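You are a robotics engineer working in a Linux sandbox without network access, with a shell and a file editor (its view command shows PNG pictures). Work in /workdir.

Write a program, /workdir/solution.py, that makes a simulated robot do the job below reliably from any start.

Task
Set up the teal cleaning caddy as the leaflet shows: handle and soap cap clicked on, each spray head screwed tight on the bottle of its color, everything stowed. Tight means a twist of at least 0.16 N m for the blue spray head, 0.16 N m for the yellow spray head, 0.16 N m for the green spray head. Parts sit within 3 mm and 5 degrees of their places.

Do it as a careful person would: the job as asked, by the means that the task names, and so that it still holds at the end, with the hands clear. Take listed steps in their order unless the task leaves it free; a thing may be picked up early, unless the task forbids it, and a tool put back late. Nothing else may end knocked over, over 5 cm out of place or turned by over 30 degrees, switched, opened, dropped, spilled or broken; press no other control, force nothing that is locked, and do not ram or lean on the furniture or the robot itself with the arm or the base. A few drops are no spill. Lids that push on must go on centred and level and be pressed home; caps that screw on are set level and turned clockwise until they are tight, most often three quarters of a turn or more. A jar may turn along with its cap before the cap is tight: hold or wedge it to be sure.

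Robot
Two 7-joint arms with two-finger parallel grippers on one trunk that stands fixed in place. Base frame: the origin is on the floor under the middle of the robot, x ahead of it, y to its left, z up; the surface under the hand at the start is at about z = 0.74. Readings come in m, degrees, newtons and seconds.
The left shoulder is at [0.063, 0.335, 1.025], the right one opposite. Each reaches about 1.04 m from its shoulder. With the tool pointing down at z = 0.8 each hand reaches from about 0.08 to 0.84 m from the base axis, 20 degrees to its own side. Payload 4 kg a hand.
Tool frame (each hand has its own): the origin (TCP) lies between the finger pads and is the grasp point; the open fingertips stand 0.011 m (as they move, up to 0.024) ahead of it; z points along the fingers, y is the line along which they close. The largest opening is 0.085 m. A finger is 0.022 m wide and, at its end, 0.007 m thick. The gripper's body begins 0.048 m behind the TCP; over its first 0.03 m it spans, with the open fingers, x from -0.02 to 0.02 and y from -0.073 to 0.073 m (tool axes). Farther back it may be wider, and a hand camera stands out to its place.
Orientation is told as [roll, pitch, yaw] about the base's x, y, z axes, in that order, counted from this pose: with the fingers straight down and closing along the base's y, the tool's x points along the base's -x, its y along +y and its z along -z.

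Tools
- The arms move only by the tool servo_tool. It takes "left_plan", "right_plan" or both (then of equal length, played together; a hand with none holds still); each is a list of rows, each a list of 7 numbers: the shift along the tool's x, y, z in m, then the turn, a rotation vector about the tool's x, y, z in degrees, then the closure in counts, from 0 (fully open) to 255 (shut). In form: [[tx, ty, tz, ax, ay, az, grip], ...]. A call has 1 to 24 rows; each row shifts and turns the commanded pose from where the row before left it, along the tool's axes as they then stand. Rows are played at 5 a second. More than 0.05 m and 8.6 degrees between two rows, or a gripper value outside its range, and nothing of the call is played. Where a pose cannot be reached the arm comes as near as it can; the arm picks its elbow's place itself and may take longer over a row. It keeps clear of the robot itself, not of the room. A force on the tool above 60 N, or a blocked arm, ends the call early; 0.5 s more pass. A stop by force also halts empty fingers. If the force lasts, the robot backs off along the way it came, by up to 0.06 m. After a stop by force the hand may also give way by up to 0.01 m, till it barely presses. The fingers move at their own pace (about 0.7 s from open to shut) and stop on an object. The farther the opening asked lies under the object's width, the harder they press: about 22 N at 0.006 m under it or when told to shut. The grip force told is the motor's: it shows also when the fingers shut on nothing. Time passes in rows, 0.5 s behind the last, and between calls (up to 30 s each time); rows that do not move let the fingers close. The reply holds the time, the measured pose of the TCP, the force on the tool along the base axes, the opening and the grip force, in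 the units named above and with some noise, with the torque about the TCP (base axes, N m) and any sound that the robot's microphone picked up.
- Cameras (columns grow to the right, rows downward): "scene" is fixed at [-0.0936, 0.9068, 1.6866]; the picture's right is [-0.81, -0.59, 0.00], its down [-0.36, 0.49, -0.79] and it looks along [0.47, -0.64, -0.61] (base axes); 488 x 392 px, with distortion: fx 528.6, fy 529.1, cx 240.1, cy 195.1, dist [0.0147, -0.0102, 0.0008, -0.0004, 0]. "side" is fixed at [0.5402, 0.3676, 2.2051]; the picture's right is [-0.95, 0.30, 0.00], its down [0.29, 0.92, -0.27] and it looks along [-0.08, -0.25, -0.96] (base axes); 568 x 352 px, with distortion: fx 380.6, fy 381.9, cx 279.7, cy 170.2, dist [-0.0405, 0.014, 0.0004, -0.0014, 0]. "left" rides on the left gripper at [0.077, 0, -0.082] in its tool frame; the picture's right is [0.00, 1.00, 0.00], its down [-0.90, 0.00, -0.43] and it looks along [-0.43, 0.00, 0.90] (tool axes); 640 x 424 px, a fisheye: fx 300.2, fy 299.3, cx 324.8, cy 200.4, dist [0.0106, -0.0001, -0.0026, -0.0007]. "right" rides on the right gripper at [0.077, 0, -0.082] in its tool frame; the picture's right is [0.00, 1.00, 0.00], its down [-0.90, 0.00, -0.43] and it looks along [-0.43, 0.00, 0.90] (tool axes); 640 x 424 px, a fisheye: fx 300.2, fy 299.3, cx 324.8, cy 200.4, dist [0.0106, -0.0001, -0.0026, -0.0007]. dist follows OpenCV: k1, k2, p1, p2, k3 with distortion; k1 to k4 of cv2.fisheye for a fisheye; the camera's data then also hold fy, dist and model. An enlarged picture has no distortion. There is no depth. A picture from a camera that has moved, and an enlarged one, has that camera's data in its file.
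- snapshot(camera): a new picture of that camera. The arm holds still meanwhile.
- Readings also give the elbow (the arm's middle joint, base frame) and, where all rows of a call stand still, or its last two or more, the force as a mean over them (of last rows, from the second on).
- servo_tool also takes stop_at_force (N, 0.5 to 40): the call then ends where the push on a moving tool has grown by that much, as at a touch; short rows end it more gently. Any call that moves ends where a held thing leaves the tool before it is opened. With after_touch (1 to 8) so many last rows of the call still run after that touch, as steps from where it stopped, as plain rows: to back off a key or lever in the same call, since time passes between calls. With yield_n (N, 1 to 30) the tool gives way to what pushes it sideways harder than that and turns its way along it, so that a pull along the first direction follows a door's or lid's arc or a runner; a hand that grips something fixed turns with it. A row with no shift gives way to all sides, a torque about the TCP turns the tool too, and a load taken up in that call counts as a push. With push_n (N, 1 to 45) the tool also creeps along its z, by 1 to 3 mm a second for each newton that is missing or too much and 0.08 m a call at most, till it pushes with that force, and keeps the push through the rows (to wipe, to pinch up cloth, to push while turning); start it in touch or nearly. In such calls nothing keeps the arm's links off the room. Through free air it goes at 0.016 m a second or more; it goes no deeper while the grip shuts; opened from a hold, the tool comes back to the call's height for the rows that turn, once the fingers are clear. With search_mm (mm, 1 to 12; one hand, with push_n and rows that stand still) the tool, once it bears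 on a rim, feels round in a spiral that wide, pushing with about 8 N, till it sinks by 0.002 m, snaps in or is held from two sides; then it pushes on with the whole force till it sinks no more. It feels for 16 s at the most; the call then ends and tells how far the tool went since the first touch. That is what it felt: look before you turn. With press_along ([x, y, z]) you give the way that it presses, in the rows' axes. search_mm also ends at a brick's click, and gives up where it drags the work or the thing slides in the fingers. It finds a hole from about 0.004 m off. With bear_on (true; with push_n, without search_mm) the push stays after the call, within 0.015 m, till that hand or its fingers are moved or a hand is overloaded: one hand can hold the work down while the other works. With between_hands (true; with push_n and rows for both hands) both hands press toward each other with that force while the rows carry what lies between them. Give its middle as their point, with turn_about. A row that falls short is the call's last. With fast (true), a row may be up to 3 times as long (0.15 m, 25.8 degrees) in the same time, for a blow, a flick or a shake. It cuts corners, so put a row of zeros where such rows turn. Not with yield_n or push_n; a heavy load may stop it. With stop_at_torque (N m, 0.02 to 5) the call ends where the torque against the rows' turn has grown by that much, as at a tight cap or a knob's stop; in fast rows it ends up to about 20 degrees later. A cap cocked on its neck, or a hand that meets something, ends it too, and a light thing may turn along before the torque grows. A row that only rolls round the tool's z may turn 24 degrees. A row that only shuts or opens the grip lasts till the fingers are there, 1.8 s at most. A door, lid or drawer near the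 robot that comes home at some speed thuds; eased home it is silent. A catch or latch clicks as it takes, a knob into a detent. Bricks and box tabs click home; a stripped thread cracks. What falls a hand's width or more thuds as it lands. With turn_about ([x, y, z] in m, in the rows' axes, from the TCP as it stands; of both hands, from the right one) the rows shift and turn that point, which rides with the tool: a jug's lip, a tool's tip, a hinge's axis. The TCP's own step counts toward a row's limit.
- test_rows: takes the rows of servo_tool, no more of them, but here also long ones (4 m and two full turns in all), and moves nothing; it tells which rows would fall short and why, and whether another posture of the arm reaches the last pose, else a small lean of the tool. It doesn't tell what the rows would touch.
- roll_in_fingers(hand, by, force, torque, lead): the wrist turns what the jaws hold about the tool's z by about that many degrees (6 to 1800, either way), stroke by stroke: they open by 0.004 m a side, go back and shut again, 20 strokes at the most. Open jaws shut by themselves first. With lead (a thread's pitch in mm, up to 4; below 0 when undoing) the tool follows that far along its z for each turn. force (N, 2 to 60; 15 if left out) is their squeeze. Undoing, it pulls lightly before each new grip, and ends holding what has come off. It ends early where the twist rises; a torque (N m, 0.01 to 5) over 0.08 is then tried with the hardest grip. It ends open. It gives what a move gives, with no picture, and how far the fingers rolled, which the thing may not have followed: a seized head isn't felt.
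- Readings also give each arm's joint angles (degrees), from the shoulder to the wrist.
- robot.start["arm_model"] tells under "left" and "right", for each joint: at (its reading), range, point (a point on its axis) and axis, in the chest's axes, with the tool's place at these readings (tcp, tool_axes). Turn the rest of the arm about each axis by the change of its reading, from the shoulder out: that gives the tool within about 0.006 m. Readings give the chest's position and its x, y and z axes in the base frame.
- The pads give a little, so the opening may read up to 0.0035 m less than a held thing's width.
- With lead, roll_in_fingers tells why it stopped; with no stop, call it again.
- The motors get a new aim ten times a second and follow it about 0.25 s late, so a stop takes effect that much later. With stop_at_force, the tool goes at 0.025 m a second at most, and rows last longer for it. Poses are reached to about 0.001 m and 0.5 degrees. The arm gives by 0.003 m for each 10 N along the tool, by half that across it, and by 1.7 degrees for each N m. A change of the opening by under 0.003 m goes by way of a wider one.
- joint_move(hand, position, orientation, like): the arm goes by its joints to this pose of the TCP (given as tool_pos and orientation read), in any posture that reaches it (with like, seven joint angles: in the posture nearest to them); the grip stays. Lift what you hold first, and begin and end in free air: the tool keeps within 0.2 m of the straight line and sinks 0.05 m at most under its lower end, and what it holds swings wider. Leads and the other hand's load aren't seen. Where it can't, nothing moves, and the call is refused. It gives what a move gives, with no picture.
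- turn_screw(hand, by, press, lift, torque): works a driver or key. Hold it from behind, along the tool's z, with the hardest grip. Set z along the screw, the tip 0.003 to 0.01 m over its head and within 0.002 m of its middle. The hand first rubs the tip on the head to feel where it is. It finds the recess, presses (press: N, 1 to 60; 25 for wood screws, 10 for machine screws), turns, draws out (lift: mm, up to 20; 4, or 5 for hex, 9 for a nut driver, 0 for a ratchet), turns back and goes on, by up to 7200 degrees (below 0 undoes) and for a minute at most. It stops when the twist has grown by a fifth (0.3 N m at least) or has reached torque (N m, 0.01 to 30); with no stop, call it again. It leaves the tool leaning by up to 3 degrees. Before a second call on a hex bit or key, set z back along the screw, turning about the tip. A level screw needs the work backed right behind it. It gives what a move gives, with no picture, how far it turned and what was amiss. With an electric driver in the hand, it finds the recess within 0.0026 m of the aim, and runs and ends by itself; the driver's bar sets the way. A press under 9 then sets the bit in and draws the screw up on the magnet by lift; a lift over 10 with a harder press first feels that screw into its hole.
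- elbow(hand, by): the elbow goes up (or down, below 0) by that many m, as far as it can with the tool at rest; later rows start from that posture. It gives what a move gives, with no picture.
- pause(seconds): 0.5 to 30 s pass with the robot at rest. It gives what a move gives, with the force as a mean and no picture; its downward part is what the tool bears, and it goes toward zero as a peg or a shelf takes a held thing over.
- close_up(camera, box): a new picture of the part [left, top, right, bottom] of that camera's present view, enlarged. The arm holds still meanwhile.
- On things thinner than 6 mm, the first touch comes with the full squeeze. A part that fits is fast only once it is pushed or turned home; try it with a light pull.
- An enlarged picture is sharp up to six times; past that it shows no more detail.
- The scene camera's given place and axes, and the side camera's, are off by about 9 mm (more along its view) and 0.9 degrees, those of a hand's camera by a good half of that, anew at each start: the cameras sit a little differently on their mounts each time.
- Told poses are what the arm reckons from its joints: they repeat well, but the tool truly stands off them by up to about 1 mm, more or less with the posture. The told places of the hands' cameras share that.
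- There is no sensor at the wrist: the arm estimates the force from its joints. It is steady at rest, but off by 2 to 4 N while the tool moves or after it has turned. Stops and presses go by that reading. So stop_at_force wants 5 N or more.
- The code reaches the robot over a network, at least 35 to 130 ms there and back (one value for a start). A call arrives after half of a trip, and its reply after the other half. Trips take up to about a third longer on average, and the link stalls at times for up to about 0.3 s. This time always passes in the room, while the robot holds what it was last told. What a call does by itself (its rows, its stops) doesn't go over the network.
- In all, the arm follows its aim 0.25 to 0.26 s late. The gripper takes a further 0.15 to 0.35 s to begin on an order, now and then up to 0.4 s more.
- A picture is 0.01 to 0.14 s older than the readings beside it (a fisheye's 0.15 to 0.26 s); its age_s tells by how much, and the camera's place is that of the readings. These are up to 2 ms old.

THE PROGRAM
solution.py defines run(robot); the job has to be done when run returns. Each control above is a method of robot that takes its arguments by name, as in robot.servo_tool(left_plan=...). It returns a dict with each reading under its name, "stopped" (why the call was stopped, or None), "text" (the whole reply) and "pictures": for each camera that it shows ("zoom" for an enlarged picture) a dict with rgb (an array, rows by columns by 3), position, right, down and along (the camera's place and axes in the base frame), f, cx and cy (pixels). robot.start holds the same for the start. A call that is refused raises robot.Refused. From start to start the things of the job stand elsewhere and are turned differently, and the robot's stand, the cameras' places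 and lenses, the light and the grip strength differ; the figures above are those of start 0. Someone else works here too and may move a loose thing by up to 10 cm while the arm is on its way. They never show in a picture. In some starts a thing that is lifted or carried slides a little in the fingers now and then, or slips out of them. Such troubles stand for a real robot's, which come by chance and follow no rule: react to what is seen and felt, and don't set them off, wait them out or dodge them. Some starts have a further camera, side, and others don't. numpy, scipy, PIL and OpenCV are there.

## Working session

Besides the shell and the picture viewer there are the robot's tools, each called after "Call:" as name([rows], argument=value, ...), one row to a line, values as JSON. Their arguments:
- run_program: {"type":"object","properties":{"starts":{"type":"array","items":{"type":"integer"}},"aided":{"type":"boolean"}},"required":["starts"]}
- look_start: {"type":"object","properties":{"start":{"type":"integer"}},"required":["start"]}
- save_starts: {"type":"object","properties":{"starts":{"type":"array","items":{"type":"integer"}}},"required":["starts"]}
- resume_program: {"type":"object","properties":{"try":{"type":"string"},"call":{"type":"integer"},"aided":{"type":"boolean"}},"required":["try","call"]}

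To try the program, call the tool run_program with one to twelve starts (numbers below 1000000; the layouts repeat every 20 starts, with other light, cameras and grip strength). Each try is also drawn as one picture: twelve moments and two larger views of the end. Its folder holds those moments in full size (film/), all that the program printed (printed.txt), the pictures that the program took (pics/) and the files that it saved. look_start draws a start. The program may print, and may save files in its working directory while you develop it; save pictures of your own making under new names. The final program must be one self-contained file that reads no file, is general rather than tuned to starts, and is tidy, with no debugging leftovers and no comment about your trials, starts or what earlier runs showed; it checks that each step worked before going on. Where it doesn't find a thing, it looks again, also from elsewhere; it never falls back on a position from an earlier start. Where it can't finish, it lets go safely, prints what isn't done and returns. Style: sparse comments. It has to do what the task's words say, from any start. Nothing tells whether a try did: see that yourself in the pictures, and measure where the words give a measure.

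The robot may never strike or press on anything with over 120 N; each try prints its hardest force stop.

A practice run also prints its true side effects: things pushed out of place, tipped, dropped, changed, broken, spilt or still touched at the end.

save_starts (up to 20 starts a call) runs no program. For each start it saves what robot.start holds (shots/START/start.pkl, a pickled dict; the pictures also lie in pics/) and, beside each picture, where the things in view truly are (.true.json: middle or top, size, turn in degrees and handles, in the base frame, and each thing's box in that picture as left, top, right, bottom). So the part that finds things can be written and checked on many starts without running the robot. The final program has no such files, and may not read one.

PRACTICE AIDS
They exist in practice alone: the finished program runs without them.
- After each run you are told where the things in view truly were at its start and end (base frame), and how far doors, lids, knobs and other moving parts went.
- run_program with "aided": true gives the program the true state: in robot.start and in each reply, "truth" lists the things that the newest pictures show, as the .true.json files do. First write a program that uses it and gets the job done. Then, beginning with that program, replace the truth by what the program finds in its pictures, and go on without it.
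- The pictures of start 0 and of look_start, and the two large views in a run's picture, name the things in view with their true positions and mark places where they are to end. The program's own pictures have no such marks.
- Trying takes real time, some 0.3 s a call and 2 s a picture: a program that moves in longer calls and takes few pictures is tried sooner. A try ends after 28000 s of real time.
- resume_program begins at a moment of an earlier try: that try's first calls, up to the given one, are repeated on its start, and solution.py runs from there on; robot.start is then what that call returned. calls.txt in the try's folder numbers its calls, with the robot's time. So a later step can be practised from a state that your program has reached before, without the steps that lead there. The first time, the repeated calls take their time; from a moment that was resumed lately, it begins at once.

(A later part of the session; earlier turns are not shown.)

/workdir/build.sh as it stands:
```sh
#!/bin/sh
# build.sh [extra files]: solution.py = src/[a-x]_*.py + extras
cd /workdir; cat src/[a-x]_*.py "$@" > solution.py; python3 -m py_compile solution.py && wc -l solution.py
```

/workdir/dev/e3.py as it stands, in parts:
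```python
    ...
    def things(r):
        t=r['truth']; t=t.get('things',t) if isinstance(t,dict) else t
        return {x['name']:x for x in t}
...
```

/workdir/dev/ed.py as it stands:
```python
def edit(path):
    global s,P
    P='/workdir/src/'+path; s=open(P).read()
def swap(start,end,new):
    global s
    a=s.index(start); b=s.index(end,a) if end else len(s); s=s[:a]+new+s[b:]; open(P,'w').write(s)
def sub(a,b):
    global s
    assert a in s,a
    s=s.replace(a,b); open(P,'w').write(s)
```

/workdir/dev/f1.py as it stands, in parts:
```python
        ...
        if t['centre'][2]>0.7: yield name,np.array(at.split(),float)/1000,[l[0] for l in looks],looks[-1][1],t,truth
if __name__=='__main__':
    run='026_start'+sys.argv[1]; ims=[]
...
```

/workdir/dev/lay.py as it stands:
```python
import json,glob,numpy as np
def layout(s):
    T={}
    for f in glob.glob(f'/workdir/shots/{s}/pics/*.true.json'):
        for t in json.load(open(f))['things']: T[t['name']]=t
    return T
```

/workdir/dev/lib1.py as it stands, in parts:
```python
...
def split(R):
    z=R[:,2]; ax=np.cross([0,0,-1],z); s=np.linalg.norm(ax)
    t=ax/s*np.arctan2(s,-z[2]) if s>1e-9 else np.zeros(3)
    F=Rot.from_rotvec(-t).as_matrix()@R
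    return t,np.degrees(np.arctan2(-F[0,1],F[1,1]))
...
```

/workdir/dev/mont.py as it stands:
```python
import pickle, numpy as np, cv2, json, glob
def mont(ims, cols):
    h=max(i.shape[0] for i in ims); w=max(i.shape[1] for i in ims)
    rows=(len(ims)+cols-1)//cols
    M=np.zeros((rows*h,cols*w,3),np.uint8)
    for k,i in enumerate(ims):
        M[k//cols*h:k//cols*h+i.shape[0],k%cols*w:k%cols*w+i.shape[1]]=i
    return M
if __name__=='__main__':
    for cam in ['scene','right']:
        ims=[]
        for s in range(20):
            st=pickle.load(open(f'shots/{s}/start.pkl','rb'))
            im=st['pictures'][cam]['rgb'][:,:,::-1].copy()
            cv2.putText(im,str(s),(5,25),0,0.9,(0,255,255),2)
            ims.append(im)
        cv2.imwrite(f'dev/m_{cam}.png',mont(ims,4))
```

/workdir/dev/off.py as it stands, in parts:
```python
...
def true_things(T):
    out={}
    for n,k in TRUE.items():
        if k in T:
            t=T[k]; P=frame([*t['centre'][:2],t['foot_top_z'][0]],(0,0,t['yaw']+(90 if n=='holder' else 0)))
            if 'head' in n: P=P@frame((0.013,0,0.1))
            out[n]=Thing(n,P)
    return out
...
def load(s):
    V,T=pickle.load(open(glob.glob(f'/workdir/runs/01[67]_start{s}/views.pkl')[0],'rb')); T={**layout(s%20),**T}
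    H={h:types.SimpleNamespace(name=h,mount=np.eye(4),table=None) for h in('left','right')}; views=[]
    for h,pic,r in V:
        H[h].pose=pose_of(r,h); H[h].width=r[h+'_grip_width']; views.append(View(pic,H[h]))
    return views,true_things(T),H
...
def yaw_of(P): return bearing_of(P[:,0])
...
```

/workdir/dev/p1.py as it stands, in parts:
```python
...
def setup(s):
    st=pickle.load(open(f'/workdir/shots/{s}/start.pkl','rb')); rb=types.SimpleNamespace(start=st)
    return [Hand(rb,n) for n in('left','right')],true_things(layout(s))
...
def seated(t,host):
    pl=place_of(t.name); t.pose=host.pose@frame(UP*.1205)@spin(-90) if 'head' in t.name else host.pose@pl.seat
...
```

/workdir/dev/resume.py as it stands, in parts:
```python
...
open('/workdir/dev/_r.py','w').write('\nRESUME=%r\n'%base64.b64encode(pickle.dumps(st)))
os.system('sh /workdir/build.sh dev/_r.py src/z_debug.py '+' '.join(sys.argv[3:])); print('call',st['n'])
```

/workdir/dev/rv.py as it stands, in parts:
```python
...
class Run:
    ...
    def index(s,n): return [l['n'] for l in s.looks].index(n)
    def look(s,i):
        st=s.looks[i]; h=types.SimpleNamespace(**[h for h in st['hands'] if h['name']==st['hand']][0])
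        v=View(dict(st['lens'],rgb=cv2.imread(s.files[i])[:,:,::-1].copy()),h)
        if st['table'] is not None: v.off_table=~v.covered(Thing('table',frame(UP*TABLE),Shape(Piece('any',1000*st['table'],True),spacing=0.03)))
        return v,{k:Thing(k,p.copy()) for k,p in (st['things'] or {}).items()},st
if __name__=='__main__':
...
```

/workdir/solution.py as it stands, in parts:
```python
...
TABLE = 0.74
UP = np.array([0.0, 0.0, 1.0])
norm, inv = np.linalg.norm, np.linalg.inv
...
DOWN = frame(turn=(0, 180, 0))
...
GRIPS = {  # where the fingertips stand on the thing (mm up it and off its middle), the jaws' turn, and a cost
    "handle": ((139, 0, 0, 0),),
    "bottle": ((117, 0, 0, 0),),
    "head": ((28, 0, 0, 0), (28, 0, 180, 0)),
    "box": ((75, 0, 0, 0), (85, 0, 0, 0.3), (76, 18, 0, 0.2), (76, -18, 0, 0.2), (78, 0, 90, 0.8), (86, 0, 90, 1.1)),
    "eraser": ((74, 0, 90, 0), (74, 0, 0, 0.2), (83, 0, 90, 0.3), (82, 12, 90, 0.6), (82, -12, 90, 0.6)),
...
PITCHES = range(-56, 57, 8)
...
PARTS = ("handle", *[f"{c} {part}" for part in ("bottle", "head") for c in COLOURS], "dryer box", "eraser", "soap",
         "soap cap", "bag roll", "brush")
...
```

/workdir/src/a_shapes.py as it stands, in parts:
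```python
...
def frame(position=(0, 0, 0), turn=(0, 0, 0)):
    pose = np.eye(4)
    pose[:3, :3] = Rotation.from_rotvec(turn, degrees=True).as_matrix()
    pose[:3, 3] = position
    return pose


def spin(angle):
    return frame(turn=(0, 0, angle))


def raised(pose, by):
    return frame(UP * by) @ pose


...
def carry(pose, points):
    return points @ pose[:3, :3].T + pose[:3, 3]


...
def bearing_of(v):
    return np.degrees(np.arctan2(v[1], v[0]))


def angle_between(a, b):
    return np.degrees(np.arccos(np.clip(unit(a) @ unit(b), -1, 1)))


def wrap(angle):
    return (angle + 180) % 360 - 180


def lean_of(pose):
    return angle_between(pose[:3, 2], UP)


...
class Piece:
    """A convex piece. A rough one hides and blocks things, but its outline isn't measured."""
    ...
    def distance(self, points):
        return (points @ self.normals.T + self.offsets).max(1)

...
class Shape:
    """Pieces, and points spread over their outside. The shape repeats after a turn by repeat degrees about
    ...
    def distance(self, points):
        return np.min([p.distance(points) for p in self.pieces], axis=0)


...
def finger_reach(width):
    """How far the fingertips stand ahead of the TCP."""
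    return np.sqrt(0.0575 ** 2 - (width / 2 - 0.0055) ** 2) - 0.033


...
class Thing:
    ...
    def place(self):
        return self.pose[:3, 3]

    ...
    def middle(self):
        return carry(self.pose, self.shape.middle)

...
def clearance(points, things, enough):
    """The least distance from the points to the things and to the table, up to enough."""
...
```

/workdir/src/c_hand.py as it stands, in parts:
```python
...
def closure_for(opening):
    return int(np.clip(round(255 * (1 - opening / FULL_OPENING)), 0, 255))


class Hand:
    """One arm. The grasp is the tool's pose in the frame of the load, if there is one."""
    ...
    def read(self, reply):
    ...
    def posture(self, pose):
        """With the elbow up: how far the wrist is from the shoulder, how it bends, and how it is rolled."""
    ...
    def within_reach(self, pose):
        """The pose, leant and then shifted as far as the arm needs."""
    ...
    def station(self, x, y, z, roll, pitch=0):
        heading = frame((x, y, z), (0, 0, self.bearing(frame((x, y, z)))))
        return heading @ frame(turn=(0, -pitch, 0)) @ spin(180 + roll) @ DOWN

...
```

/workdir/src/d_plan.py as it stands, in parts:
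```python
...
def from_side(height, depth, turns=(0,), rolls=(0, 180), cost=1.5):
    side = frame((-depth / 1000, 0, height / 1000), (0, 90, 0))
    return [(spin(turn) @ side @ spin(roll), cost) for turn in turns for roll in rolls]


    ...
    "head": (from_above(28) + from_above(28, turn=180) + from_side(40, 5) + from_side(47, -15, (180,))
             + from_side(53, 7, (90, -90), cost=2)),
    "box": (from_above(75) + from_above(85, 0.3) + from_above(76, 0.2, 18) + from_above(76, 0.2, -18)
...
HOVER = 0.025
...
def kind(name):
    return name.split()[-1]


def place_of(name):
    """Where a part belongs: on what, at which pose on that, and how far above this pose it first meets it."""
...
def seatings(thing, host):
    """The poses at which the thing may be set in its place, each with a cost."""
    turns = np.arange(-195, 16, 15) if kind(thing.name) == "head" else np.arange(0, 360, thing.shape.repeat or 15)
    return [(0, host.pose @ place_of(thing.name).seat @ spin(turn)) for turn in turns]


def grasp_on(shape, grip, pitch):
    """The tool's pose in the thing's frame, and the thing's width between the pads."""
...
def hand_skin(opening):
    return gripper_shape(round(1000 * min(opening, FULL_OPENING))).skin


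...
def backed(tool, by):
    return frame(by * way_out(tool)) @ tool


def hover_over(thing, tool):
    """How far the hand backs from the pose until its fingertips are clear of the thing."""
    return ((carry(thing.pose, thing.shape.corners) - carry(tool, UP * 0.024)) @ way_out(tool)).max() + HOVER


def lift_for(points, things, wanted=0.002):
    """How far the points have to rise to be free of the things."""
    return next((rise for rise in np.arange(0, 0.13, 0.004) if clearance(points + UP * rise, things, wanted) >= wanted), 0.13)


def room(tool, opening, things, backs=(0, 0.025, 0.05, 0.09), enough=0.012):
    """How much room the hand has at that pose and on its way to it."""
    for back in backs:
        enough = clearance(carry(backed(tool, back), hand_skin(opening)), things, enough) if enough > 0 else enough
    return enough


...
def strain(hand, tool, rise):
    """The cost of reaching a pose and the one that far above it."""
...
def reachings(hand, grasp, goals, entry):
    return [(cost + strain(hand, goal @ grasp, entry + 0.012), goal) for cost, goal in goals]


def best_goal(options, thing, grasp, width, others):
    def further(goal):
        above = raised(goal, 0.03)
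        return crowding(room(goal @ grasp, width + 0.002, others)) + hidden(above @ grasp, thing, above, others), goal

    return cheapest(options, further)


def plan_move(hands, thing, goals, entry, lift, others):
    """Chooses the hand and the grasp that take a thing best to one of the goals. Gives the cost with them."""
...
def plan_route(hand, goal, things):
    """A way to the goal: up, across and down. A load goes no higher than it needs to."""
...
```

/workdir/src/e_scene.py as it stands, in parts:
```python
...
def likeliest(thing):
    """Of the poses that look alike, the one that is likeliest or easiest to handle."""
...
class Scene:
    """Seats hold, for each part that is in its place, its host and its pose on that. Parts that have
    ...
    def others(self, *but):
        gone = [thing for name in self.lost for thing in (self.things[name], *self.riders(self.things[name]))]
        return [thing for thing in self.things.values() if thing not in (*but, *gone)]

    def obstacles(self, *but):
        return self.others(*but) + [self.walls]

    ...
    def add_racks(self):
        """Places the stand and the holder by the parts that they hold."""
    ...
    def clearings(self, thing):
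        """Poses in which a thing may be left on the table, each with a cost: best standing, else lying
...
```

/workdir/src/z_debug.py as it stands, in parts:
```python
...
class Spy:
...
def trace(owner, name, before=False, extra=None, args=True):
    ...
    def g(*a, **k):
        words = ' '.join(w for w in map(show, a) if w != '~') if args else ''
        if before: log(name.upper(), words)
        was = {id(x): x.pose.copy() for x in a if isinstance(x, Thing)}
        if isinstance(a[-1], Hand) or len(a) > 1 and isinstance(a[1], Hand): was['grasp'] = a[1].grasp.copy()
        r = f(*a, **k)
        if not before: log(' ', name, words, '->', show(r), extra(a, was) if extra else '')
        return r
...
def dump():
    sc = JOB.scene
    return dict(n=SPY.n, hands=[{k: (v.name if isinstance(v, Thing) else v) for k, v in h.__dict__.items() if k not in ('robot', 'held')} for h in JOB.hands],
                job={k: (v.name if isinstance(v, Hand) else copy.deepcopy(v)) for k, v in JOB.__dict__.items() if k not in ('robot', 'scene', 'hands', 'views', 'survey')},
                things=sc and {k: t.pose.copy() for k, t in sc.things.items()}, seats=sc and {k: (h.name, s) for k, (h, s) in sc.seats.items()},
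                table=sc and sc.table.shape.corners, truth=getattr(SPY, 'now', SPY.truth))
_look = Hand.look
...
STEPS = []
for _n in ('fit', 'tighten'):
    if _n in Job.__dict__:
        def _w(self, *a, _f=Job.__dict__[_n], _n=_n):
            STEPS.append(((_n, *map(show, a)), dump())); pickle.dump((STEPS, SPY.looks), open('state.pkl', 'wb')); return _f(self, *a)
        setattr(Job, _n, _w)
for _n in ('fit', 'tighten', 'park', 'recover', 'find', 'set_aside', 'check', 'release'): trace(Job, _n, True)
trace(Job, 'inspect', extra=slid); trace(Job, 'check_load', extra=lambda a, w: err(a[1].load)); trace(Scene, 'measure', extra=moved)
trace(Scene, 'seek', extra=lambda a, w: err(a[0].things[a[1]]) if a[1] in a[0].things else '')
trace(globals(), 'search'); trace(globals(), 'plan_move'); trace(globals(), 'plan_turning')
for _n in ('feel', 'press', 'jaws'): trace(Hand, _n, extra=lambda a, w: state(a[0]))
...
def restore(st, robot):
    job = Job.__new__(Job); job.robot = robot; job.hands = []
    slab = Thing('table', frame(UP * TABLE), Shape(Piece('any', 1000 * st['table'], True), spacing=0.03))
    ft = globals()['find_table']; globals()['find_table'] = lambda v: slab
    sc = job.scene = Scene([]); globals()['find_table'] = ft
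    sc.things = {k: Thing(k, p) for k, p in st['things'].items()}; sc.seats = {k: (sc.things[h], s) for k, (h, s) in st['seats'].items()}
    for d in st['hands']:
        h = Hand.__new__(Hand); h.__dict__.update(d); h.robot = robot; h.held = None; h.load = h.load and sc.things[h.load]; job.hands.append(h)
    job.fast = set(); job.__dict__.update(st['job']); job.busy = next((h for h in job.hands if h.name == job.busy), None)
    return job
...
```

```bash
cd /workdir/dev && export OMP_NUM_THREADS=1 OPENBLAS_NUM_THREADS=1; python3 - <<'E'
from ed import *
edit('a_shapes.py')
sub("(width / 2 - 0.0055) ** 2)","(min(width, 0.09) / 2 - 0.0055) ** 2)")
E
python3 - <<'E'
from p1 import *
for s in range(20):
    hands,T=setup(s)
    print(s,'stand' in T,'holder' in T,[round(1000*lift_for(carry(T[n].pose,T[n].shape.skin),[x for x in T.values() if x is not T[n]])) for n in PARTS if n in T])
E
```

```text
0 False False [0, 4, 4, 4, 0, 0, 0, 4, 4, 4, 4, 4, 4]
1 True False [0, 4, 4, 4, 104, 104, 104, 4, 4, 4, 4, 4, 4]
2 True False [0, 4, 4, 4, 104, 104, 104, 4, 4, 4, 4, 4, 4]
3 True True [32, 4, 4, 4, 104, 104, 104, 4, 4, 4, 4, 4, 4]
4 True False [0, 4, 4, 4, 104, 104, 104, 4, 4, 4, 4, 4, 4]
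5 False True [32, 4, 4, 4, 0, 0, 0, 4, 4, 4, 4, 4, 4]
6 False False [0, 4, 4, 4, 0, 0, 0, 4, 4, 4, 4, 4, 4]
7 False False [0, 4, 4, 4, 0, 0, 0, 4, 4, 4, 4, 4, 4]
8 False True [32, 4, 4, 4, 0, 0, 0, 4, 4, 4, 4, 4, 4]
9 True True [32, 4, 4, 4, 104, 104, 104, 4, 4, 4, 4, 4, 4]
10 False True [32, 4, 4, 4, 0, 0, 0, 4, 4, 4, 4, 4, 4]
11 False True [32, 4, 4, 4, 0, 0, 0, 4, 4, 4, 4, 4, 4]
12 True True [32, 4, 4, 4, 104, 104, 104, 4, 4, 4, 4, 4, 4]
13 False False [0, 4, 4, 4, 0, 0, 0, 4, 4, 4, 4, 4, 4]
14 True True [32, 4, 4, 4, 104, 104, 104, 4, 4, 4, 4, 4, 4]
15 True True [32, 4, 4, 4, 104, 104, 104, 4, 4, 4, 4, 4, 4]
16 True False [0, 4, 4, 4, 104, 104, 104, 4, 4, 4, 4, 4, 4]
17 True False [0, 4, 4, 4, 104, 104, 104, 4, 4, 4, 4, 4, 4]
18 True True [32, 4, 4, 4, 104, 104, 104, 4, 4, 4, 4, 4, 4]
19 True False [0, 4, 4, 4, 104, 104, 104, 4, 4, 4, 4, 4, 4]
```

```bash
cd /workdir/dev && export OMP_NUM_THREADS=1 OPENBLAS_NUM_THREADS=1; python3 - <<'E'
from rv import *
np.set_printoptions(suppress=True,precision=3,linewidth=200)
for r in ['025_start61','025_start63','025_start64','025_start65','026_start66','026_start67','026_start69','026_start72']:
    R=Run(r); t=R.looks[-1]['table']; print(r,t.min(0)[:2],t.max(0)[:2],R.looks[-1]['things'].get('leaflet',np.eye(4))[:2,3])
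E
python3 - <<'E'
from p1 import *
hands,T=setup(16)
t=T['eraser']; others=[x for x in T.values() if x is not t]
for n in PARTS[:8]: seated(T[n],T[place_of(n).host])
goals=seatings(t,T['caddy'])
for (grip,cost),pitch in itertools.product(GRIPS['eraser'],PITCHES):
    grasp,w=grasp_on(t.shape,grip,pitch)
    for h in hands:
        for turn in (0,180):
            tool=t.pose@spin(turn)@grasp
            a=strain(h,tool,.04)
            if np.isfinite(a):
                e=reachings(h,grasp,goals,.036)
                print(h.name,cost,pitch,round(w*1000),turn,'%.1f'%a,'room %.1f self %.1f'%(1000*room(tool,w+.012,others),1000*room(tool,w+.012,[t],enough=.001)),['%.1f/%.1f'%(c,1000*room(g@grasp,w+.002,others)) for c,g in e if np.isfinite(c)])
E
```

```text
025_start61 [ 0.4  -0.64] [0.99 0.57] [ 0.886 -0.035]
025_start63 [ 0.35 -0.6 ] [0.94 0.63] [0.836 0.013]
025_start64 [ 0.3  -0.55] [0.9  0.68] [0.774 0.079]
025_start65 [ 0.35 -0.59] [0.94 0.63] [0.83  0.025]
026_start66 [ 0.341 -0.596] [0.951 0.636] [ 0.778 -0.031]
026_start67 [ 0.4  -0.55] [1.   0.67] [0.878 0.04 ]
026_start69 [ 0.31 -0.69] [0.9  0.52] [ 0.779 -0.064]
026_start72 [ 0.3  -0.54] [0.89 0.67] [0.784 0.065]
right 0.2 -56 50 0 2.2 room 12.0 self 1.0 ['2.0/-5.4']
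right 0.2 16 50 180 0.7 room 12.0 self 1.0 ['0.6/-5.5']
right 0.2 24 50 180 0.4 room 12.0 self 1.0 ['0.8/-5.5']
right 0.2 32 50 180 0.7 room 12.0 self 1.0 ['1.1/-6.6']
right 1.5 -56 50 180 0.9 room 12.0 self 1.0 ['1.4/-6.5']
right 1.5 -8 50 180 4.7 room -42.8 self -42.8 ['5.0/-38.8']
right 1.5 0 50 180 4.0 room -26.0 self -26.0 ['4.3/-22.0']
right 1.5 8 50 180 3.4 room -11.3 self -11.3 ['3.7/-19.9']
right 1.5 16 50 180 2.8 room 5.1 self 1.0 ['3.1/-19.9']
right 1.5 24 50 180 2.3 room 12.0 self 1.0 ['2.6/-13.0']
right 1.5 32 50 180 1.9 room 12.0 self 1.0 ['2.1/-2.0']
```

```bash
cd /workdir/dev && export OMP_NUM_THREADS=1 OPENBLAS_NUM_THREADS=1; python3 - <<'E'
from ed import *
edit('d_plan.py')
sub("from_side(53, 7, (90, -90), cost=2))","from_side(53, 7, (90, -90), cost=4))")
E
cat > p1.py <<'E'
from off import *
np.set_printoptions(linewidth=200,suppress=True)
def make_scene(T):
    global find_table
    import off
    c=T['caddy'].place; near=min(t.place[0] for t in T.values())-0.09
    slab=Thing('table',frame(UP*TABLE),Shape(Piece('any',[(1000*x,1000*y,z) for x in(near,near+.6) for y in(c[1]-.65,c[1]+.57) for z in(-1,0)],True),spacing=.03))
    off.find_table=lambda v:slab
    sc=Scene([])
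    for n,t in T.items(): sc.things[n].pose=t.pose; sc.lost.discard(n)
    sc.things['leaflet'].pose=frame((near+.48,c[1]-.03,TABLE),(0,0,-90)); sc.lost.discard('leaflet')
    sc.add_racks(); return sc
def setup(s):
    st=pickle.load(open(f'/workdir/shots/{s}/start.pkl','rb')); rb=types.SimpleNamespace(start=st)
    return [Hand(rb,n) for n in('left','right')],make_scene(true_things(layout(s)))
def put_hand(h,pose,width,load=None,grasp=DOWN):
    h.pose=h.aim=pose; h.width=width; h.closure=closure_for(width); h.roll=h.posture(pose)[2]; h.load,h.grasp=load,grasp
    if load: load.pose=pose@inv(grasp)
def route(h,goal,others):
    try: path=plan_route(h,h.within_reach(goal),others)
    except Trouble: return None
    body=hand_skin(h.width)
    if h.load: body=np.r_[body,carry(inv(h.grasp),h.load.shape.skin)]
    rolls=[h.posture(p)[2] for p in path]
    return max(carry(p,body)[:,2].min() for p in path),np.abs(np.diff(rolls)).max()
def seated(t,host):
    pl=place_of(t.name); t.pose=host.pose@frame(UP*.1205)@spin(-90) if 'head' in t.name else host.pose@pl.seat
def move(hands,sc,n,depth=0):
    T=sc.things; t=T[n]; pl=place_of(n); host=T[pl.host]; others=sc.obstacles(t); words=''
    lift=max(.02,lift_for(carry(t.pose,t.shape.skin),others)+.008); goals=seatings(t,host); entry=pl.entry
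    c,p=plan_move(hands,t,goals,entry,lift,others); aside=not p
    if aside: goals,entry=sc.clearings(t),HOVER; c,p=plan_move(hands,t,goals,entry,lift,others)
    if not p: return '**NOPLAN',True
    h=p.hand; pitch=angle_between(p.tool[:3,2],-UP); goal=best_goal(reachings(h,p.grasp,goals,entry),t,p.grasp,p.width,others)[1]
    put_hand(h,h.station(.42,.5*h.side,1.15,0),p.opening); r0=route(h,backed(p.tool,hover_over(t,p.tool)),others+[t])
    put_hand(h,raised(p.tool,lift),p.width,t,p.grasp); r=route(h,raised(goal,entry+(0 if aside else .012 if 'head' in n else HOVER))@p.grasp,others); h.load=None
    words='%s%.1f p%.0f>%.0f w%.0f l%.0f %s%s'%(h.name[0],c,pitch,angle_between((goal@p.grasp)[:3,2],-UP),p.width*1000,1000*lift,'h%.2f/%.0f'%r if r else 'NOROUTE','' if r0 else ' NOWAY')
    if aside:
        t.pose=goal; more=move(hands,sc,n,depth+1)[0] if depth<2 else '**LOOP'
        return words+' ASIDE%s t%.0f '%(np.round(goal[:2,3],2),t.tilt*0+lean_of(goal))+more,True
    return words,c>1.5 or not r or not r0 or r[0]>0.97 or r[1]>20
if __name__=='__main__':
  for s in map(int,sys.argv[1:]):
    hands,sc=setup(s); T=sc.things; out=[]; t0=time.time()
    for n in PARTS:
        if n in sc.lost: out.append(n+' unknown'); continue
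        words,odd=move(hands,sc,n); seated(T[n],T[place_of(n).host])
        if odd: out.append(n[0]+kind(n)[:2]+' '+words)
    print(s,'%.0fs'%(time.time()-t0),' | '.join(out),flush=True)
E
(python3 p1.py 0 1 2 3 4 5 6 7 8 9 > /tmp/a.txt 2>&1 & python3 p1.py 10 11 12 13 14 15 16 17 18 19 > /tmp/b.txt 2>&1; wait); cat /tmp/a.txt /tmp/b.txt
```

```text
0 31s ghe l2.4 p24>24 w19 l112 h0.90/6 | eer r3.0 p16>16 w24 l20 h0.93/11
1 32s ghe l2.4 p32>32 w19 l112 h0.96/4 | dbo r2.2 p16>16 w30 l40 h0.96/8 | eer r3.0 p8>8 w24 l20 h0.93/12
2 53s hha r0.3 p0>0 w14 l40 h1.03/4 | ybo l0.4 p8>8 w27 l20 h1.03/7 | eer r3.0 p8>8 w24 l20 h0.83/9 | bbr r4.2 p0>0 w34 l76 h0.96/8
3 40s bbo l1.0 p24>24 w27 l20 h1.03/1 | eer r3.1 p0>0 w24 l20 h0.96/7
4 38s eer l3.2 p0>0 w24 l20 h0.93/8 | bro r0.8 p8>8 w34 l20 h1.03/5
5 37s eer r2.8 p0>0 w24 l20 h0.93/5 | bbr r2.4 p16>16 w34 l20 h0.96/8
6 27s ghe l2.4 p24>24 w19 l112 h0.96/6 | eer r3.2 p8>8 w24 l20 h0.96/11
7 27s eer r3.2 p16>16 w24 l20 h0.96/3
8 31s yhe l2.4 p32>32 w19 l112 h0.96/5 | ghe l5.3 p48>48 w19 l112 h0.96/4 | dbo r1.8 p16>16 w70 l20 h0.96/1 | eer r3.6 p24>24 w24 l20 h0.96/2
9 45s eer r3.0 p16>16 w24 l20 h0.96/3 | bro r4.5 p32>32 w34 l138 NOROUTE
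10 33s ghe l2.5 p24>24 w19 l112 h0.90/10 | eer r2.9 p0>0 w24 l20 h0.96/4 | bbr l1.6 p24>24 w34 l20 h0.90/10
11 41s dbo r3.5 p8>8 w30 l138 h0.96/1 | eer r3.3 p8>8 w24 l20 h0.83/11 | bbr l1.6 p8>8 w34 l48 h0.96/8
12 68s dbo **NOPLAN | eer r3.3 p8>8 w24 l20 h0.93/4 | sca **NOPLAN
13 31s ghe l2.1 p24>24 w19 l112 h0.90/8 | eer r3.0 p16>16 w24 l20 h0.83/7
14 39s eer r3.2 p8>8 w24 l20 h0.83/3 | sca r1.4 p16>16 w26 l20 h1.03/1
15 30s eer r3.1 p8>8 w24 l20 h0.83/13
16 37s bbo l1.0 p24>24 w27 l20 h1.03/2 | dbo l4.0 p40>40 w70 l32 h0.96/11 | eer r1.3 p16>16 w50 l20 h0.83/7 ASIDE[ 0.5  -0.42] t0 r4.4 p16>16 w24 l20 h0.96/5
17 39s ghe l1.8 p24>24 w19 l112 h0.96/6 | eer r3.2 p8>8 w24 l20 h0.83/16 | bro r1.2 p16>16 w34 l20 h1.03/7
18 30s ghe l2.2 p32>32 w19 l112 h0.96/5 | eer r3.0 p16>16 w24 l20 h0.96/15
19 37s eer r3.2 p0>0 w24 l20 h0.96/6
```

```bash
cd /workdir/dev && export OMP_NUM_THREADS=1 OPENBLAS_NUM_THREADS=1; python3 - <<'E'
from rv import *
np.set_printoptions(suppress=True,precision=3,linewidth=200)
for r in ['025_start61','025_start63','025_start64','025_start65','026_start66','026_start67','026_start69','026_start72']:
    R=Run(r); st=R.looks[8]; T=true_things(layout(int(r[-2:])%20)); L=Thing('leaflet',R.looks[-1]['things']['leaflet'])
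    print(r,R.looks[-1]['table'].min(0)[:2],'caddy',T['caddy'].place[:2],'leaflet',L.place[:2],round(yaw_of(L.pose)),'xmin %.2f xmax %.2f'%(min(t.place[0] for t in T.values()),max(t.place[0] for t in T.values())),[(n,round(1000*clearance(carry(raised(t.pose,.05),t.shape.skin),[L],.05))) for n,t in T.items() if clearance(carry(raised(t.pose,.05),t.shape.skin),[L],.05)<.045])
E
```

```text
025_start61 [ 0.4  -0.64] caddy [ 0.592 -0.041] leaflet [ 0.886 -0.035] -90 xmin 0.45 xmax 0.77 []
025_start63 [ 0.35 -0.6 ] caddy [0.535 0.052] leaflet [0.836 0.013] -90 xmin 0.40 xmax 0.86 []
025_start64 [ 0.3  -0.55] caddy [0.476 0.099] leaflet [0.774 0.079] -93 xmin 0.35 xmax 0.78 [('leaflet', -50)]
025_start65 [ 0.35 -0.59] caddy [0.579 0.045] leaflet [0.83  0.025] -89 xmin 0.41 xmax 0.73 []
026_start66 [ 0.341 -0.596] caddy [0.561 0.016] leaflet [ 0.778 -0.031] -91 xmin 0.40 xmax 0.76 [('yellow bottle', 38)]
026_start67 [ 0.4  -0.55] caddy [0.638 0.104] leaflet [0.878 0.04 ] -88 xmin 0.46 xmax 0.75 []
026_start69 [ 0.31 -0.69] caddy [ 0.497 -0.104] leaflet [ 0.779 -0.064] -89 xmin 0.35 xmax 0.71 []
026_start72 [ 0.3  -0.54] caddy [0.511 0.065] leaflet [0.784 0.065] -90 xmin 0.33 xmax 0.65 [('dryer box', 42)]
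```

```bash
cd /workdir/dev && export OMP_NUM_THREADS=1 OPENBLAS_NUM_THREADS=1; sed -i 's/for t in T.values())-0.09/for t in T.values())-0.045/' p1.py
cat > p4.py <<'E'
"""p4.py seed count kinds: planning for lying things"""
from p1 import *
rng=np.random.default_rng(int(sys.argv[1]))
def lying(t,sc):
    for k in range(500):
        lean=[(90,0,0),(-90,0,0),(0,90,0)][rng.integers(2 if kind(t.name) in('head','handle') else 3)]
        f=rng.uniform(-.1,.9); spot=t.place[:2]*(1-f)+sc.things['caddy'].place[:2]*f+rng.normal(size=2)*.06
        P=frame((*spot,0),(0,0,rng.uniform(0,360)))@frame(turn=lean)@frame(-t.shape.middle); P=raised(P,TABLE-carry(P,t.shape.corners)[:,2].min())
        near,far,right,left=sc.area
        if near+.02<spot[0]<far-.02 and right+.02<spot[1]<left-.02 and clearance(carry(raised(P,.003),t.shape.skin),sc.others(t),.002)>=.002: return likeliest(Thing(t.name,P))
for i in range(int(sys.argv[2])):
    s=int(rng.integers(20)); hands,sc=setup(s); T=sc.things
    n=rng.choice([p for p in PARTS if not sys.argv[3:] or kind(p) in sys.argv[3:]])
    for m in PARTS[:PARTS.index(n)]: seated(T[m],T[place_of(m).host])
    t=T[n]; t.pose=lying(t,sc); t0=time.time()
    free=clearance(carry(raised(t.pose,.05),t.shape.skin)-UP*.0,[],1); near=min((o.shape.distance(carry(inv(o.pose),carry(t.pose,t.shape.skin))).min(),o.name) for o in sc.others(t))
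    head='%2d %-13s %s top%4.0f near %s %.0f:'%(s,n,np.round(t.middle[:2],2),wrap(bearing_of(t.pose[:,2])),near[1],1000*near[0])
    print(head,move(hands,sc,n)[0],'%.0fs'%(time.time()-t0),flush=True)
E
(timeout 550 python3 p4.py 1 28 > /tmp/a.txt 2>&1 & timeout 550 python3 p4.py 2 28 > /tmp/b.txt 2>&1; wait); cat /tmp/a.txt /tmp/b.txt | sort -k3,3 | sed -E 's/ +/ /g'
```

```text
 ~~~~~~^^^^^^^^^^^^
 ~~~~~~~~~~~~~~~^~~~~~
 0 soap [ 0.52 -0.28] top 171 near soap cap 17: r5.0 p37>56 w18 l20 h0.90/16 3s
 0 soap [ 0.53 -0.14] top -54 near bag roll 15: r5.0 p44>48 w18 l20 h1.03/9 7s
 8 soap [ 0.56 -0.17] top -58 near caddy 33: r3.6 p42>48 w18 l20 h0.87/8 3s
11 soap [ 0.49 -0.14] top-160 near caddy 81: l3.5 p34>56 w18 l20 h0.88/8 4s
 1 handle [ 0.6 -0.58] top 47 near holder 23: **NOPLAN 1s
 3 handle [ 0.64 -0.28] top -56 near holder 2: **NOPLAN 0s
 4 eraser [ 0.47 -0.22] top 149 near brush 46: r4.8 p34>56 w50 l20 h0.83/24 ASIDE[ 0.49 -0.14] t0 r3.1 p8>8 w24 l20 h0.93/5 15s
 6 eraser [ 0.61 -0.22] top 93 near caddy 46: l5.9 p16>74 w50 l20 h0.97/6 ASIDE[0.45 0.26] t0 l3.0 p8>8 w24 l20 h0.93/3 16s
 9 eraser [ 0.6 -0.4] top 118 near holder 10: r4.2 p34>56 w50 l20 h0.83/30 ASIDE[ 0.51 -0.34] t0 r3.0 p8>8 w24 l20 h0.96/3 10s
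14 eraser [ 0.55 -0.13] top 153 near caddy 2: **NOPLAN 10s
 return frame(UP * by) @ pose
ValueError: matmul: Input operand 1 does not have enough dimensions (has 0, gufunc core with signature (n?,k),(k,m?)->(n?,m?) requires 1)
 0 blue bottle [0.53 0.23] top 179 near green bottle 28: l5.4 p28>66 w53 l20 h0.93/12 6s
 4 blue bottle [0.37 0.33] top -77 near green bottle 35: l6.2 p44>56 w27 l20 h0.99/7 10s
 5 green bottle [0.38 0.16] top -39 near caddy 46: r5.4 p32>58 w53 l20 h0.93/4 7s
 6 blue bottle [0.41 0.48] top 31 near stand 85: l2.9 p42>48 w27 l20 h0.93/7 2s
 7 green bottle [0.61 0.36] top 148 near stand 11: l3.5 p37>56 w27 l20 h0.96/29 4s
 8 yellow bottle [0.55 0.05] top -90 near caddy 5: r7.8 p44>56 w27 l20 h0.96/351 ASIDE[ 0.62 -0.22] t0 r1.0 p16>16 w27 l20 h0.93/5 21s
10 green bottle [0.52 0.21] top-135 near caddy 27: l5.3 p8>82 w27 l20 h0.93/8 10s
15 blue bottle [0.35 0.07] top-176 near caddy 24: l3.0 p50>40 w27 l20 h0.93/19 3s
15 yellow bottle [0.41 0.05] top 101 near caddy 4: r4.9 p37>56 w27 l20 h0.96/7 6s
16 blue bottle [0.79 0.36] top 59 near leaflet 0: l8.1 p34>74 w28 l20 h0.93/13 3s
16 green bottle [0.51 0.3 ] top 147 near stand 28: l3.8 p52>40 w27 l20 h0.97/15 4s
19 green bottle [0.65 0.19] top-165 near leaflet 4: r3.4 p37>56 w27 l20 h0.97/8 6s
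 6 dryer box [ 0.39 -0.35] top 12 near holder 26: r4.9 p34>56 w70 l20 h0.90/15 2s
 6 dryer box [ 0.58 -0.27] top 137 near eraser 11: r4.9 p34>56 w70 l20 h0.96/9 3s
 7 dryer box [ 0.51 -0.03] top -55 near caddy 3: **NOPLAN 9s
11 dryer box [ 0.69 -0.19] top -21 near leaflet 1: r7.7 p8>82 w70 l20 h1.03/14 3s
13 dryer box [ 0.67 -0.19] top -1 near soap 9: r8.3 p8>82 w30 l20 h1.03/14 ASIDE[0.57 0.24] t0 l0.6 p8>8 w30 l20 h0.96/3 7s
15 dryer box [ 0.56 -0.25] top-134 near brush 6: **NOPLAN 9s
16 dryer box [ 0.65 -0.03] top 6 near caddy 35: r6.6 p0>90 w30 l20 h0.89/124 ASIDE[ 0.5 -0.42] t0 r3.4 p24>24 w30 l20 h0.96/7 8s
 3 soap cap [ 0.54 -0.28] top 32 near holder 43: r4.5 p34>56 w26 l20 h0.96/11 2s
 6 soap cap [ 0.53 -0.24] top 20 near brush 75: r4.5 p34>56 w26 l20 h0.93/10 2s
 free=clearance(carry(raised(t.pose,.05),t.shape.skin)-UP*.0,[],1); near=min((o.shape.distance(carry(inv(o.pose),carry(t.pose,t.shape.skin))).min(),o.name) for o in sc.others(t))
 0 green head [0.66 0.17] top 92 near leaflet 31: l7.3 p16>74 w80 l20 h0.91/6 1s
 6 blue head [0.65 0.23] top 160 near leaflet 15: l8.3 p40>50 w80 l20 h0.97/69 2s
 7 yellow head [0.57 0.37] top-179 near stand 13: l7.7 p32>58 w80 l20 h0.98/355 2s
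 8 yellow head [0.75 0.26] top -42 near stand 4: **NOPLAN 2s
 9 blue head [0.45 0.16] top -17 near stand 60: l7.1 p32>58 w80 l20 h0.91/9 1s
 9 green head [0.49 0.1 ] top-161 near caddy 11: **NOPLAN 5s
12 green head [0.55 0.3 ] top 168 near leaflet 23: l8.0 p0>0 w80 l20 h0.90/2 ASIDE[0.71 0.45] t90 l9.4 p8>82 w80 l20 h0.98/7 5s
13 blue head [0.66 0.21] top 171 near caddy 40: l8.6 p48>42 w80 l20 h0.95/141 4s
15 blue head [0.37 0.27] top -49 near stand 27: r7.6 p32>58 w80 l20 h0.89/13 1s
18 green head [0.55 0.12] top 21 near stand 4: **NOPLAN 3s
 File "/workdir/dev/p4.py", line 16, in <module>
 File "/workdir/src/a_shapes.py", line 36, in raised
Traceback (most recent call last):
15 bag roll [ 0.61 -0.17] top 29 near leaflet 0: **NOPLAN 11s
19 bag roll [ 0.46 -0.27] top 118 near brush 92: r3.6 p42>48 w34 l20 h0.97/8 5s
```

```bash
cd /workdir/dev && export OMP_NUM_THREADS=1 OPENBLAS_NUM_THREADS=1; python3 - <<'E'
from ed import *
edit('z_debug.py')
sub("table=sc and sc.table.shape.corners,","table=sc and sc.table.shape.corners, lost=sc and set(sc.lost), fast=sc and set(sc.fast), racked=sc and {k: (h.name, s) for k, (h, s) in sc.racked.items()},")
sub("for _n in ('fit', 'tighten'):","for _n in ('fit', 'tighten', 'click', 'check', 'search_for'):")
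sub("        setattr(Job, _n, _w)","        _w.__name__ = _n; setattr(Job, _n, _w)")
sub("for _n in ('fit', 'tighten', 'park', 'recover', 'find', 'set_aside', 'check', 'release'): trace(Job, _n, True)","for _n in ('fit', 'tighten', 'click', 'park', 'recover', 'find', 'set_aside', 'check', 'release', 'lower', 'look_all_over'): trace(Job, _n, True)")
sub("trace(globals(), 'search');","trace(Scene, 'note', extra=lambda a, w: 'seated %s fast %s' % (a[1].name in a[0].seats, a[1].name in a[0].fast)); trace(globals(), 'search_fallen'); trace(globals(), 'search');")
sub("    sc.things = {k: Thing(k, p) for k, p in st['things'].items()}; sc.seats = {k: (sc.things[h], s) for k, (h, s) in st['seats'].items()}",
"    sc.things = {k: Thing(k, p) for k, p in st['things'].items()}; sc.lost, sc.fast = st['lost'], st['fast']\n    sc.seats, sc.racked = ({k: (sc.things[h], s) for k, (h, s) in st[w].items()} for w in ('seats', 'racked'))")
sub("job.fast = set(); job.__dict__","job.__dict__")
edit('../dev/rv.py')
sub("for k,p in (st['things'] or {}).items()},st","for k,p in (st['things'] or {}).items() if k not in (st.get('lost') or ())},st")
E
cat > undef.py <<'E'
"""names that are read but never bound, attributes that are read but never set, and unused definitions"""
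import ast,builtins,sys,glob,collections
src=''.join(open(f).read() for f in sorted(glob.glob('/workdir/src/[a-x]_*.py'))); tree=ast.parse(src)
def bound(n):
    out=set()
    for x in ast.walk(n):
        if isinstance(x,ast.Name) and not isinstance(x.ctx,ast.Load): out.add(x.id)
        elif isinstance(x,(ast.FunctionDef,ast.ClassDef)): out.add(x.name)
        elif isinstance(x,ast.arg): out.add(x.arg)
        elif isinstance(x,ast.alias): out.add((x.asname or x.name).split('.')[0])
        elif isinstance(x,ast.ExceptHandler) and x.name: out.add(x.name)
    return out
G=set(dir(builtins)); tops=[]
for n in tree.body:
    if isinstance(n,(ast.FunctionDef,ast.ClassDef)): G.add(n.name); tops+=[m for m in n.body if isinstance(m,ast.FunctionDef)] if isinstance(n,ast.ClassDef) else [n]
    else: G|=bound(n)
for f in tops:
    b=bound(f); loads={x.id for x in ast.walk(f) if isinstance(x,ast.Name) and isinstance(x.ctx,ast.Load)}
    if loads-b-G: print('undefined',f.name,loads-b-G)
    un=b-loads-{f.name,'_','self'}
    if un: print('unused local',f.name,un)
loads=collections.Counter([x.id for x in ast.walk(tree) if isinstance(x,ast.Name) and isinstance(x.ctx,ast.Load)]+[x.attr for x in ast.walk(tree) if isinstance(x,ast.Attribute) and isinstance(x.ctx,ast.Load)])
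sets={x.attr for x in ast.walk(tree) if isinstance(x,ast.Attribute) and not isinstance(x.ctx,ast.Load)}|{f.name for f in tops}
print('unused',[n for n in (G-set(dir(builtins)))|sets if not loads[n] and not n.startswith('__')])
print('attrs',{x.attr for x in ast.walk(tree) if isinstance(x,ast.Attribute) and isinstance(x.value,ast.Name) and x.value.id in('self','hand','scene','thing','view','plan','place','shape','load','watcher')}-sets)
print('long',[i+1 for i,l in enumerate(src.split('\n')) if len(l)>125])
E
python3 undef.py; python3 - <<'E'
import pickle
st=pickle.load(open('/workdir/shots/0/start.pkl','rb'))
for h in ('left','right'): print(st['arm_model'][h]['range'])
E
cd ..; sh build.sh src/z_debug.py
```

```text
unused local sight {'weight'}
unused local match {'total'}
unused []
attrs {'entry', 'opening', 'host'}
long [736, 760, 1074, 1102, 1181, 1365, 1422, 1566]
[[-175.0, 175.0], [-126.0, 126.0], [-175.0, 175.0], [2.0, 145.0], [-175.0, 175.0], [-117.0, 117.0], [-175.0, 175.0]]
[[-175.0, 175.0], [-126.0, 126.0], [-175.0, 175.0], [2.0, 145.0], [-175.0, 175.0], [-117.0, 117.0], [-175.0, 175.0]]
1993 solution.py
```

Call:
run_program(starts=[76,68,60,73], aided=true)

```text
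start 76: the program ran to its end; ended at 680 s after 331 calls; force stops 0; side effects: none; picture: runs/027_start76/film.png
truly, at the start (base frame, m): cleaning caddy middle [0.582, 0.107, 0.77], turned -155.0 degrees; blue spray bottle middle [0.849, 0.383, 0.808], turned 92.0 degrees; yellow spray bottle middle [0.612, 0.3, 0.808], turned 70.0 degrees; green spray bottle middle [0.449, 0.304, 0.808], turned -57.0 degrees; dryer sheet box middle [0.743, -0.152, 0.79], turned -79.0 degrees; eraser pad middle [0.841, -0.218, 0.787], turned 0.0 degrees; soap bottle middle [0.465, -0.111, 0.791], turned -98.0 degrees; trash bag roll middle [0.658, -0.124, 0.787], turned 166.0 degrees; scrub brush middle [0.555, -0.104, 0.789], turned -99.0 degrees; caddy handle middle [0.724, -0.35, 0.826], turned -22.0 degrees; blue spray head middle [0.531, 0.434, 0.84], turned -91.0 degrees; yellow spray head middle [0.616, 0.432, 0.84], turned -91.0 degrees; green spray head middle [0.701, 0.43, 0.84], turned -91.0 degrees; soap cap middle [0.583, -0.167, 0.75], turned -137.0 degrees; drying stand middle [0.616, 0.419, 0.8], turned -91.0 degrees
truly, at the end (base frame, m): cleaning caddy middle [0.578, 0.108, 0.77], turned -155.0 degrees; blue spray bottle middle [0.672, 0.098, 0.812], turned 6.0 degrees; yellow spray bottle middle [0.597, 0.064, 0.812], turned -33.0 degrees; green spray bottle middle [0.524, 0.029, 0.812], turned -138.0 degrees; dryer sheet box middle [0.501, -0.42, 0.79], turned 140.0 degrees; eraser pad middle [0.841, -0.218, 0.787], turned 0.0 degrees; soap bottle middle [0.465, -0.111, 0.791], turned -98.0 degrees; trash bag roll middle [0.658, -0.124, 0.787], turned 166.0 degrees; scrub brush middle [0.555, -0.104, 0.789], turned -99.0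 degrees; caddy handle middle [0.578, 0.108, 0.825], turned 25.0 degrees; blue spray head middle [0.677, 0.086, 0.845], turned 115.0 degrees; yellow spray head middle [0.602, 0.052, 0.845], turned 115.0 degrees; green spray head middle [0.53, 0.017, 0.845], turned 115.0 degrees; soap cap middle [0.583, -0.167, 0.75], turned -137.0 degrees; slotted holder middle [0.724, -0.349, 0.758], turned -111.0 degrees; drying stand middle [0.616, 0.419, 0.8], turned -91.0 degrees
CRASH

start 68: the program ran to its end; ended at 1493 s after 617 calls; force stops 0; side effects: kit green head on the floor; picture: runs/027_start68/film.png
truly, at the start (base frame, m): cleaning caddy middle [0.672, 0.04, 0.77], turned -90.0 degrees; blue spray bottle middle [0.506, 0.191, 0.808], turned -42.0 degrees; yellow spray bottle middle [0.527, 0.006, 0.808], turned 161.0 degrees; green spray bottle middle [0.534, 0.415, 0.808], turned 56.0 degrees; dryer sheet box middle [0.728, -0.211, 0.79], turned 68.0 degrees; eraser pad middle [0.858, -0.299, 0.787], turned 58.0 degrees; soap bottle middle [0.557, -0.135, 0.791], turned 107.0 degrees; trash bag roll middle [0.76, -0.329, 0.787], turned 130.0 degrees; scrub brush middle [0.528, -0.267, 0.789], turned -89.0 degrees; caddy handle middle [0.616, -0.398, 0.826], turned 0.0 degrees; blue spray head middle [0.664, 0.308, 0.84], turned -89.0 degrees; yellow spray head middle [0.749, 0.31, 0.84], turned -89.0 degrees; green spray head middle [0.834, 0.311, 0.84], turned -89.0 degrees; soap cap middle [0.766, -0.477, 0.75], turned -135.0 degrees
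truly, at the end (base frame, m): cleaning caddy middle [0.671, 0.041, 0.77], turned -90.0 degrees; blue spray bottle middle [0.72, 0.124, 0.812], turned -31.0 degrees; yellow spray bottle middle [0.717, 0.042, 0.812], turned 76.0 degrees; green spray bottle middle [0.717, -0.042, 0.812], turned 10.0 degrees; dryer sheet box middle [0.621, 0.131, 0.794], turned 90.0 degrees; eraser pad middle [0.651, -0.261, 0.787], turned -99.0 degrees; soap bottle middle [0.557, -0.135, 0.791], turned 107.0 degrees; trash bag roll middle [0.76, -0.329, 0.787], turned 130.0 degrees; scrub brush middle [0.528, -0.267, 0.789], turned -89.0 degrees; caddy handle middle [0.671, 0.041, 0.825], turned 90.0 degrees; blue spray head middle [0.734, 0.124, 0.845], turned 179.0 degrees; yellow spray head middle [0.731, 0.042, 0.845], turned -179.0 degrees; green spray head middle [0.124, 0.585, 0.023], turned -164.0 degrees; soap cap middle [0.766, -0.477, 0.75], turned -135.0 degrees; slotted holder middle [0.616, -0.397, 0.758], turned -90.0 degrees; drying stand middle [0.749, 0.298, 0.8], turned -88.0 degrees
CRASH

start 60: the program ran to its end; ended at 644 s after 342 calls; force stops 0; side effects: none; picture: runs/027_start60/film.png
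truly, at the start (base frame, m): cleaning caddy middle [0.5, 0.025, 0.77], turned 6.0 degrees; blue spray bottle middle [0.57, 0.207, 0.808], turned 3.0 degrees; yellow spray bottle middle [0.652, 0.196, 0.808], turned 115.0 degrees; green spray bottle middle [0.405, 0.234, 0.808], turned 29.0 degrees; dryer sheet box middle [0.587, -0.112, 0.79], turned 0.0 degrees; eraser pad middle [0.609, -0.339, 0.787], turned 116.0 degrees; soap bottle middle [0.439, -0.203, 0.791], turned -124.0 degrees; trash bag roll middle [0.454, -0.12, 0.787], turned -40.0 degrees; scrub brush middle [0.522, -0.204, 0.789], turned -97.0 degrees; caddy handle middle [0.577, -0.444, 0.826], turned -2.0 degrees; blue spray head middle [0.599, 0.365, 0.84], turned -94.0 degrees; yellow spray head middle [0.683, 0.359, 0.84], turned -94.0 degrees; green spray head middle [0.768, 0.354, 0.84], turned -94.0 degrees; soap cap middle [0.599, -0.25, 0.75], turned 100.0 degrees; drying stand middle [0.683, 0.346, 0.8], turned -94.0 degrees; slotted holder middle [0.577, -0.442, 0.758], turned -92.0 degrees
truly, at the end (base frame, m): cleaning caddy middle [0.487, 0.021, 0.77], turned 6.0 degrees; blue spray bottle middle [0.4, 0.061, 0.812], turned 82.0 degrees; yellow spray bottle middle [0.482, 0.069, 0.812], turned 160.0 degrees; green spray bottle middle [0.564, 0.077, 0.812], turned -25.0 degrees; dryer sheet box middle [0.587, -0.112, 0.79], turned 0.0 degrees; eraser pad middle [0.609, -0.339, 0.787], turned 116.0 degrees; soap bottle middle [0.439, -0.203, 0.791], turned -124.0 degrees; trash bag roll middle [0.454, -0.12, 0.787], turned -40.0 degrees; scrub brush middle [0.522, -0.204, 0.789], turned -97.0 degrees; caddy handle middle [0.487, 0.021, 0.825], turned 6.0 degrees; blue spray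 head middle [0.399, 0.074, 0.845], turned -84.0 degrees; yellow spray head middle [0.48, 0.082, 0.845], turned -84.0 degrees; green spray head middle [0.573, 0.075, 0.853], turned 167.0 degrees; soap cap middle [0.599, -0.25, 0.75], turned 100.0 degrees; leaflet middle [0.771, -0.091, 0.873], turned -92.0 degrees; drying stand middle [0.683, 0.346, 0.8], turned -94.0 degrees
CRASH

start 73: the program ran to its end; ended at 845 s after 428 calls; force stops 0; side effects: none; picture: runs/027_start73/film.png
truly, at the start (base frame, m): cleaning caddy middle [0.633, 0.042, 0.77], turned -12.0 degrees; blue spray bottle middle [0.566, 0.515, 0.808], turned 146.0 degrees; yellow spray bottle middle [0.667, 0.24, 0.808], turned -124.0 degrees; green spray bottle middle [0.533, 0.261, 0.808], turned -108.0 degrees; dryer sheet box middle [0.668, -0.126, 0.79], turned 104.0 degrees; eraser pad middle [0.747, -0.244, 0.787], turned 99.0 degrees; soap bottle middle [0.59, -0.188, 0.791], turned 1.0 degrees; trash bag roll middle [0.548, -0.12, 0.787], turned -70.0 degrees; scrub brush middle [0.62, -0.325, 0.789], turned 168.0 degrees; caddy handle middle [0.628, -0.416, 0.826], turned 6.0 degrees; blue spray head middle [0.576, 0.378, 0.84], turned -90.0 degrees; yellow spray head middle [0.661, 0.378, 0.84], turned -90.0 degrees; green spray head middle [0.746, 0.378, 0.84], turned -90.0 degrees; soap cap middle [0.53, -0.272, 0.75], turned -147.0 degrees
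truly, at the end (base frame, m): cleaning caddy middle [0.633, 0.043, 0.77], turned -12.0 degrees; blue spray bottle middle [0.561, 0.107, 0.812], turned -158.0 degrees; yellow spray bottle middle [0.643, 0.089, 0.812], turned 51.0 degrees; green spray bottle middle [0.721, 0.071, 0.812], turned -15.0 degrees; dryer sheet box middle [0.534, 0.013, 0.794], turned -12.0 degrees; eraser pad middle [0.71, -0.24, 0.787], turned 100.0 degrees; soap bottle middle [0.59, -0.188, 0.791], turned 1.0 degrees; trash bag roll middle [0.548, -0.12, 0.787], turned -70.0 degrees; scrub brush middle [0.62, -0.325, 0.789], turned 168.0 degrees; caddy handle middle [0.633, 0.043, 0.825], turned -12.0 degrees; blue spray head middle [0.564, 0.12, 0.845], turned -102.0 degrees; yellow spray head middle [0.646, 0.102, 0.845], turned -102.0 degrees; green spray head middle [0.73, 0.081, 0.845], turned -131.0 degrees; soap cap middle [0.53, -0.272, 0.75], turned -147.0 degrees; slotted holder middle [0.627, -0.414, 0.758], turned -83.0 degrees
CRASH
```

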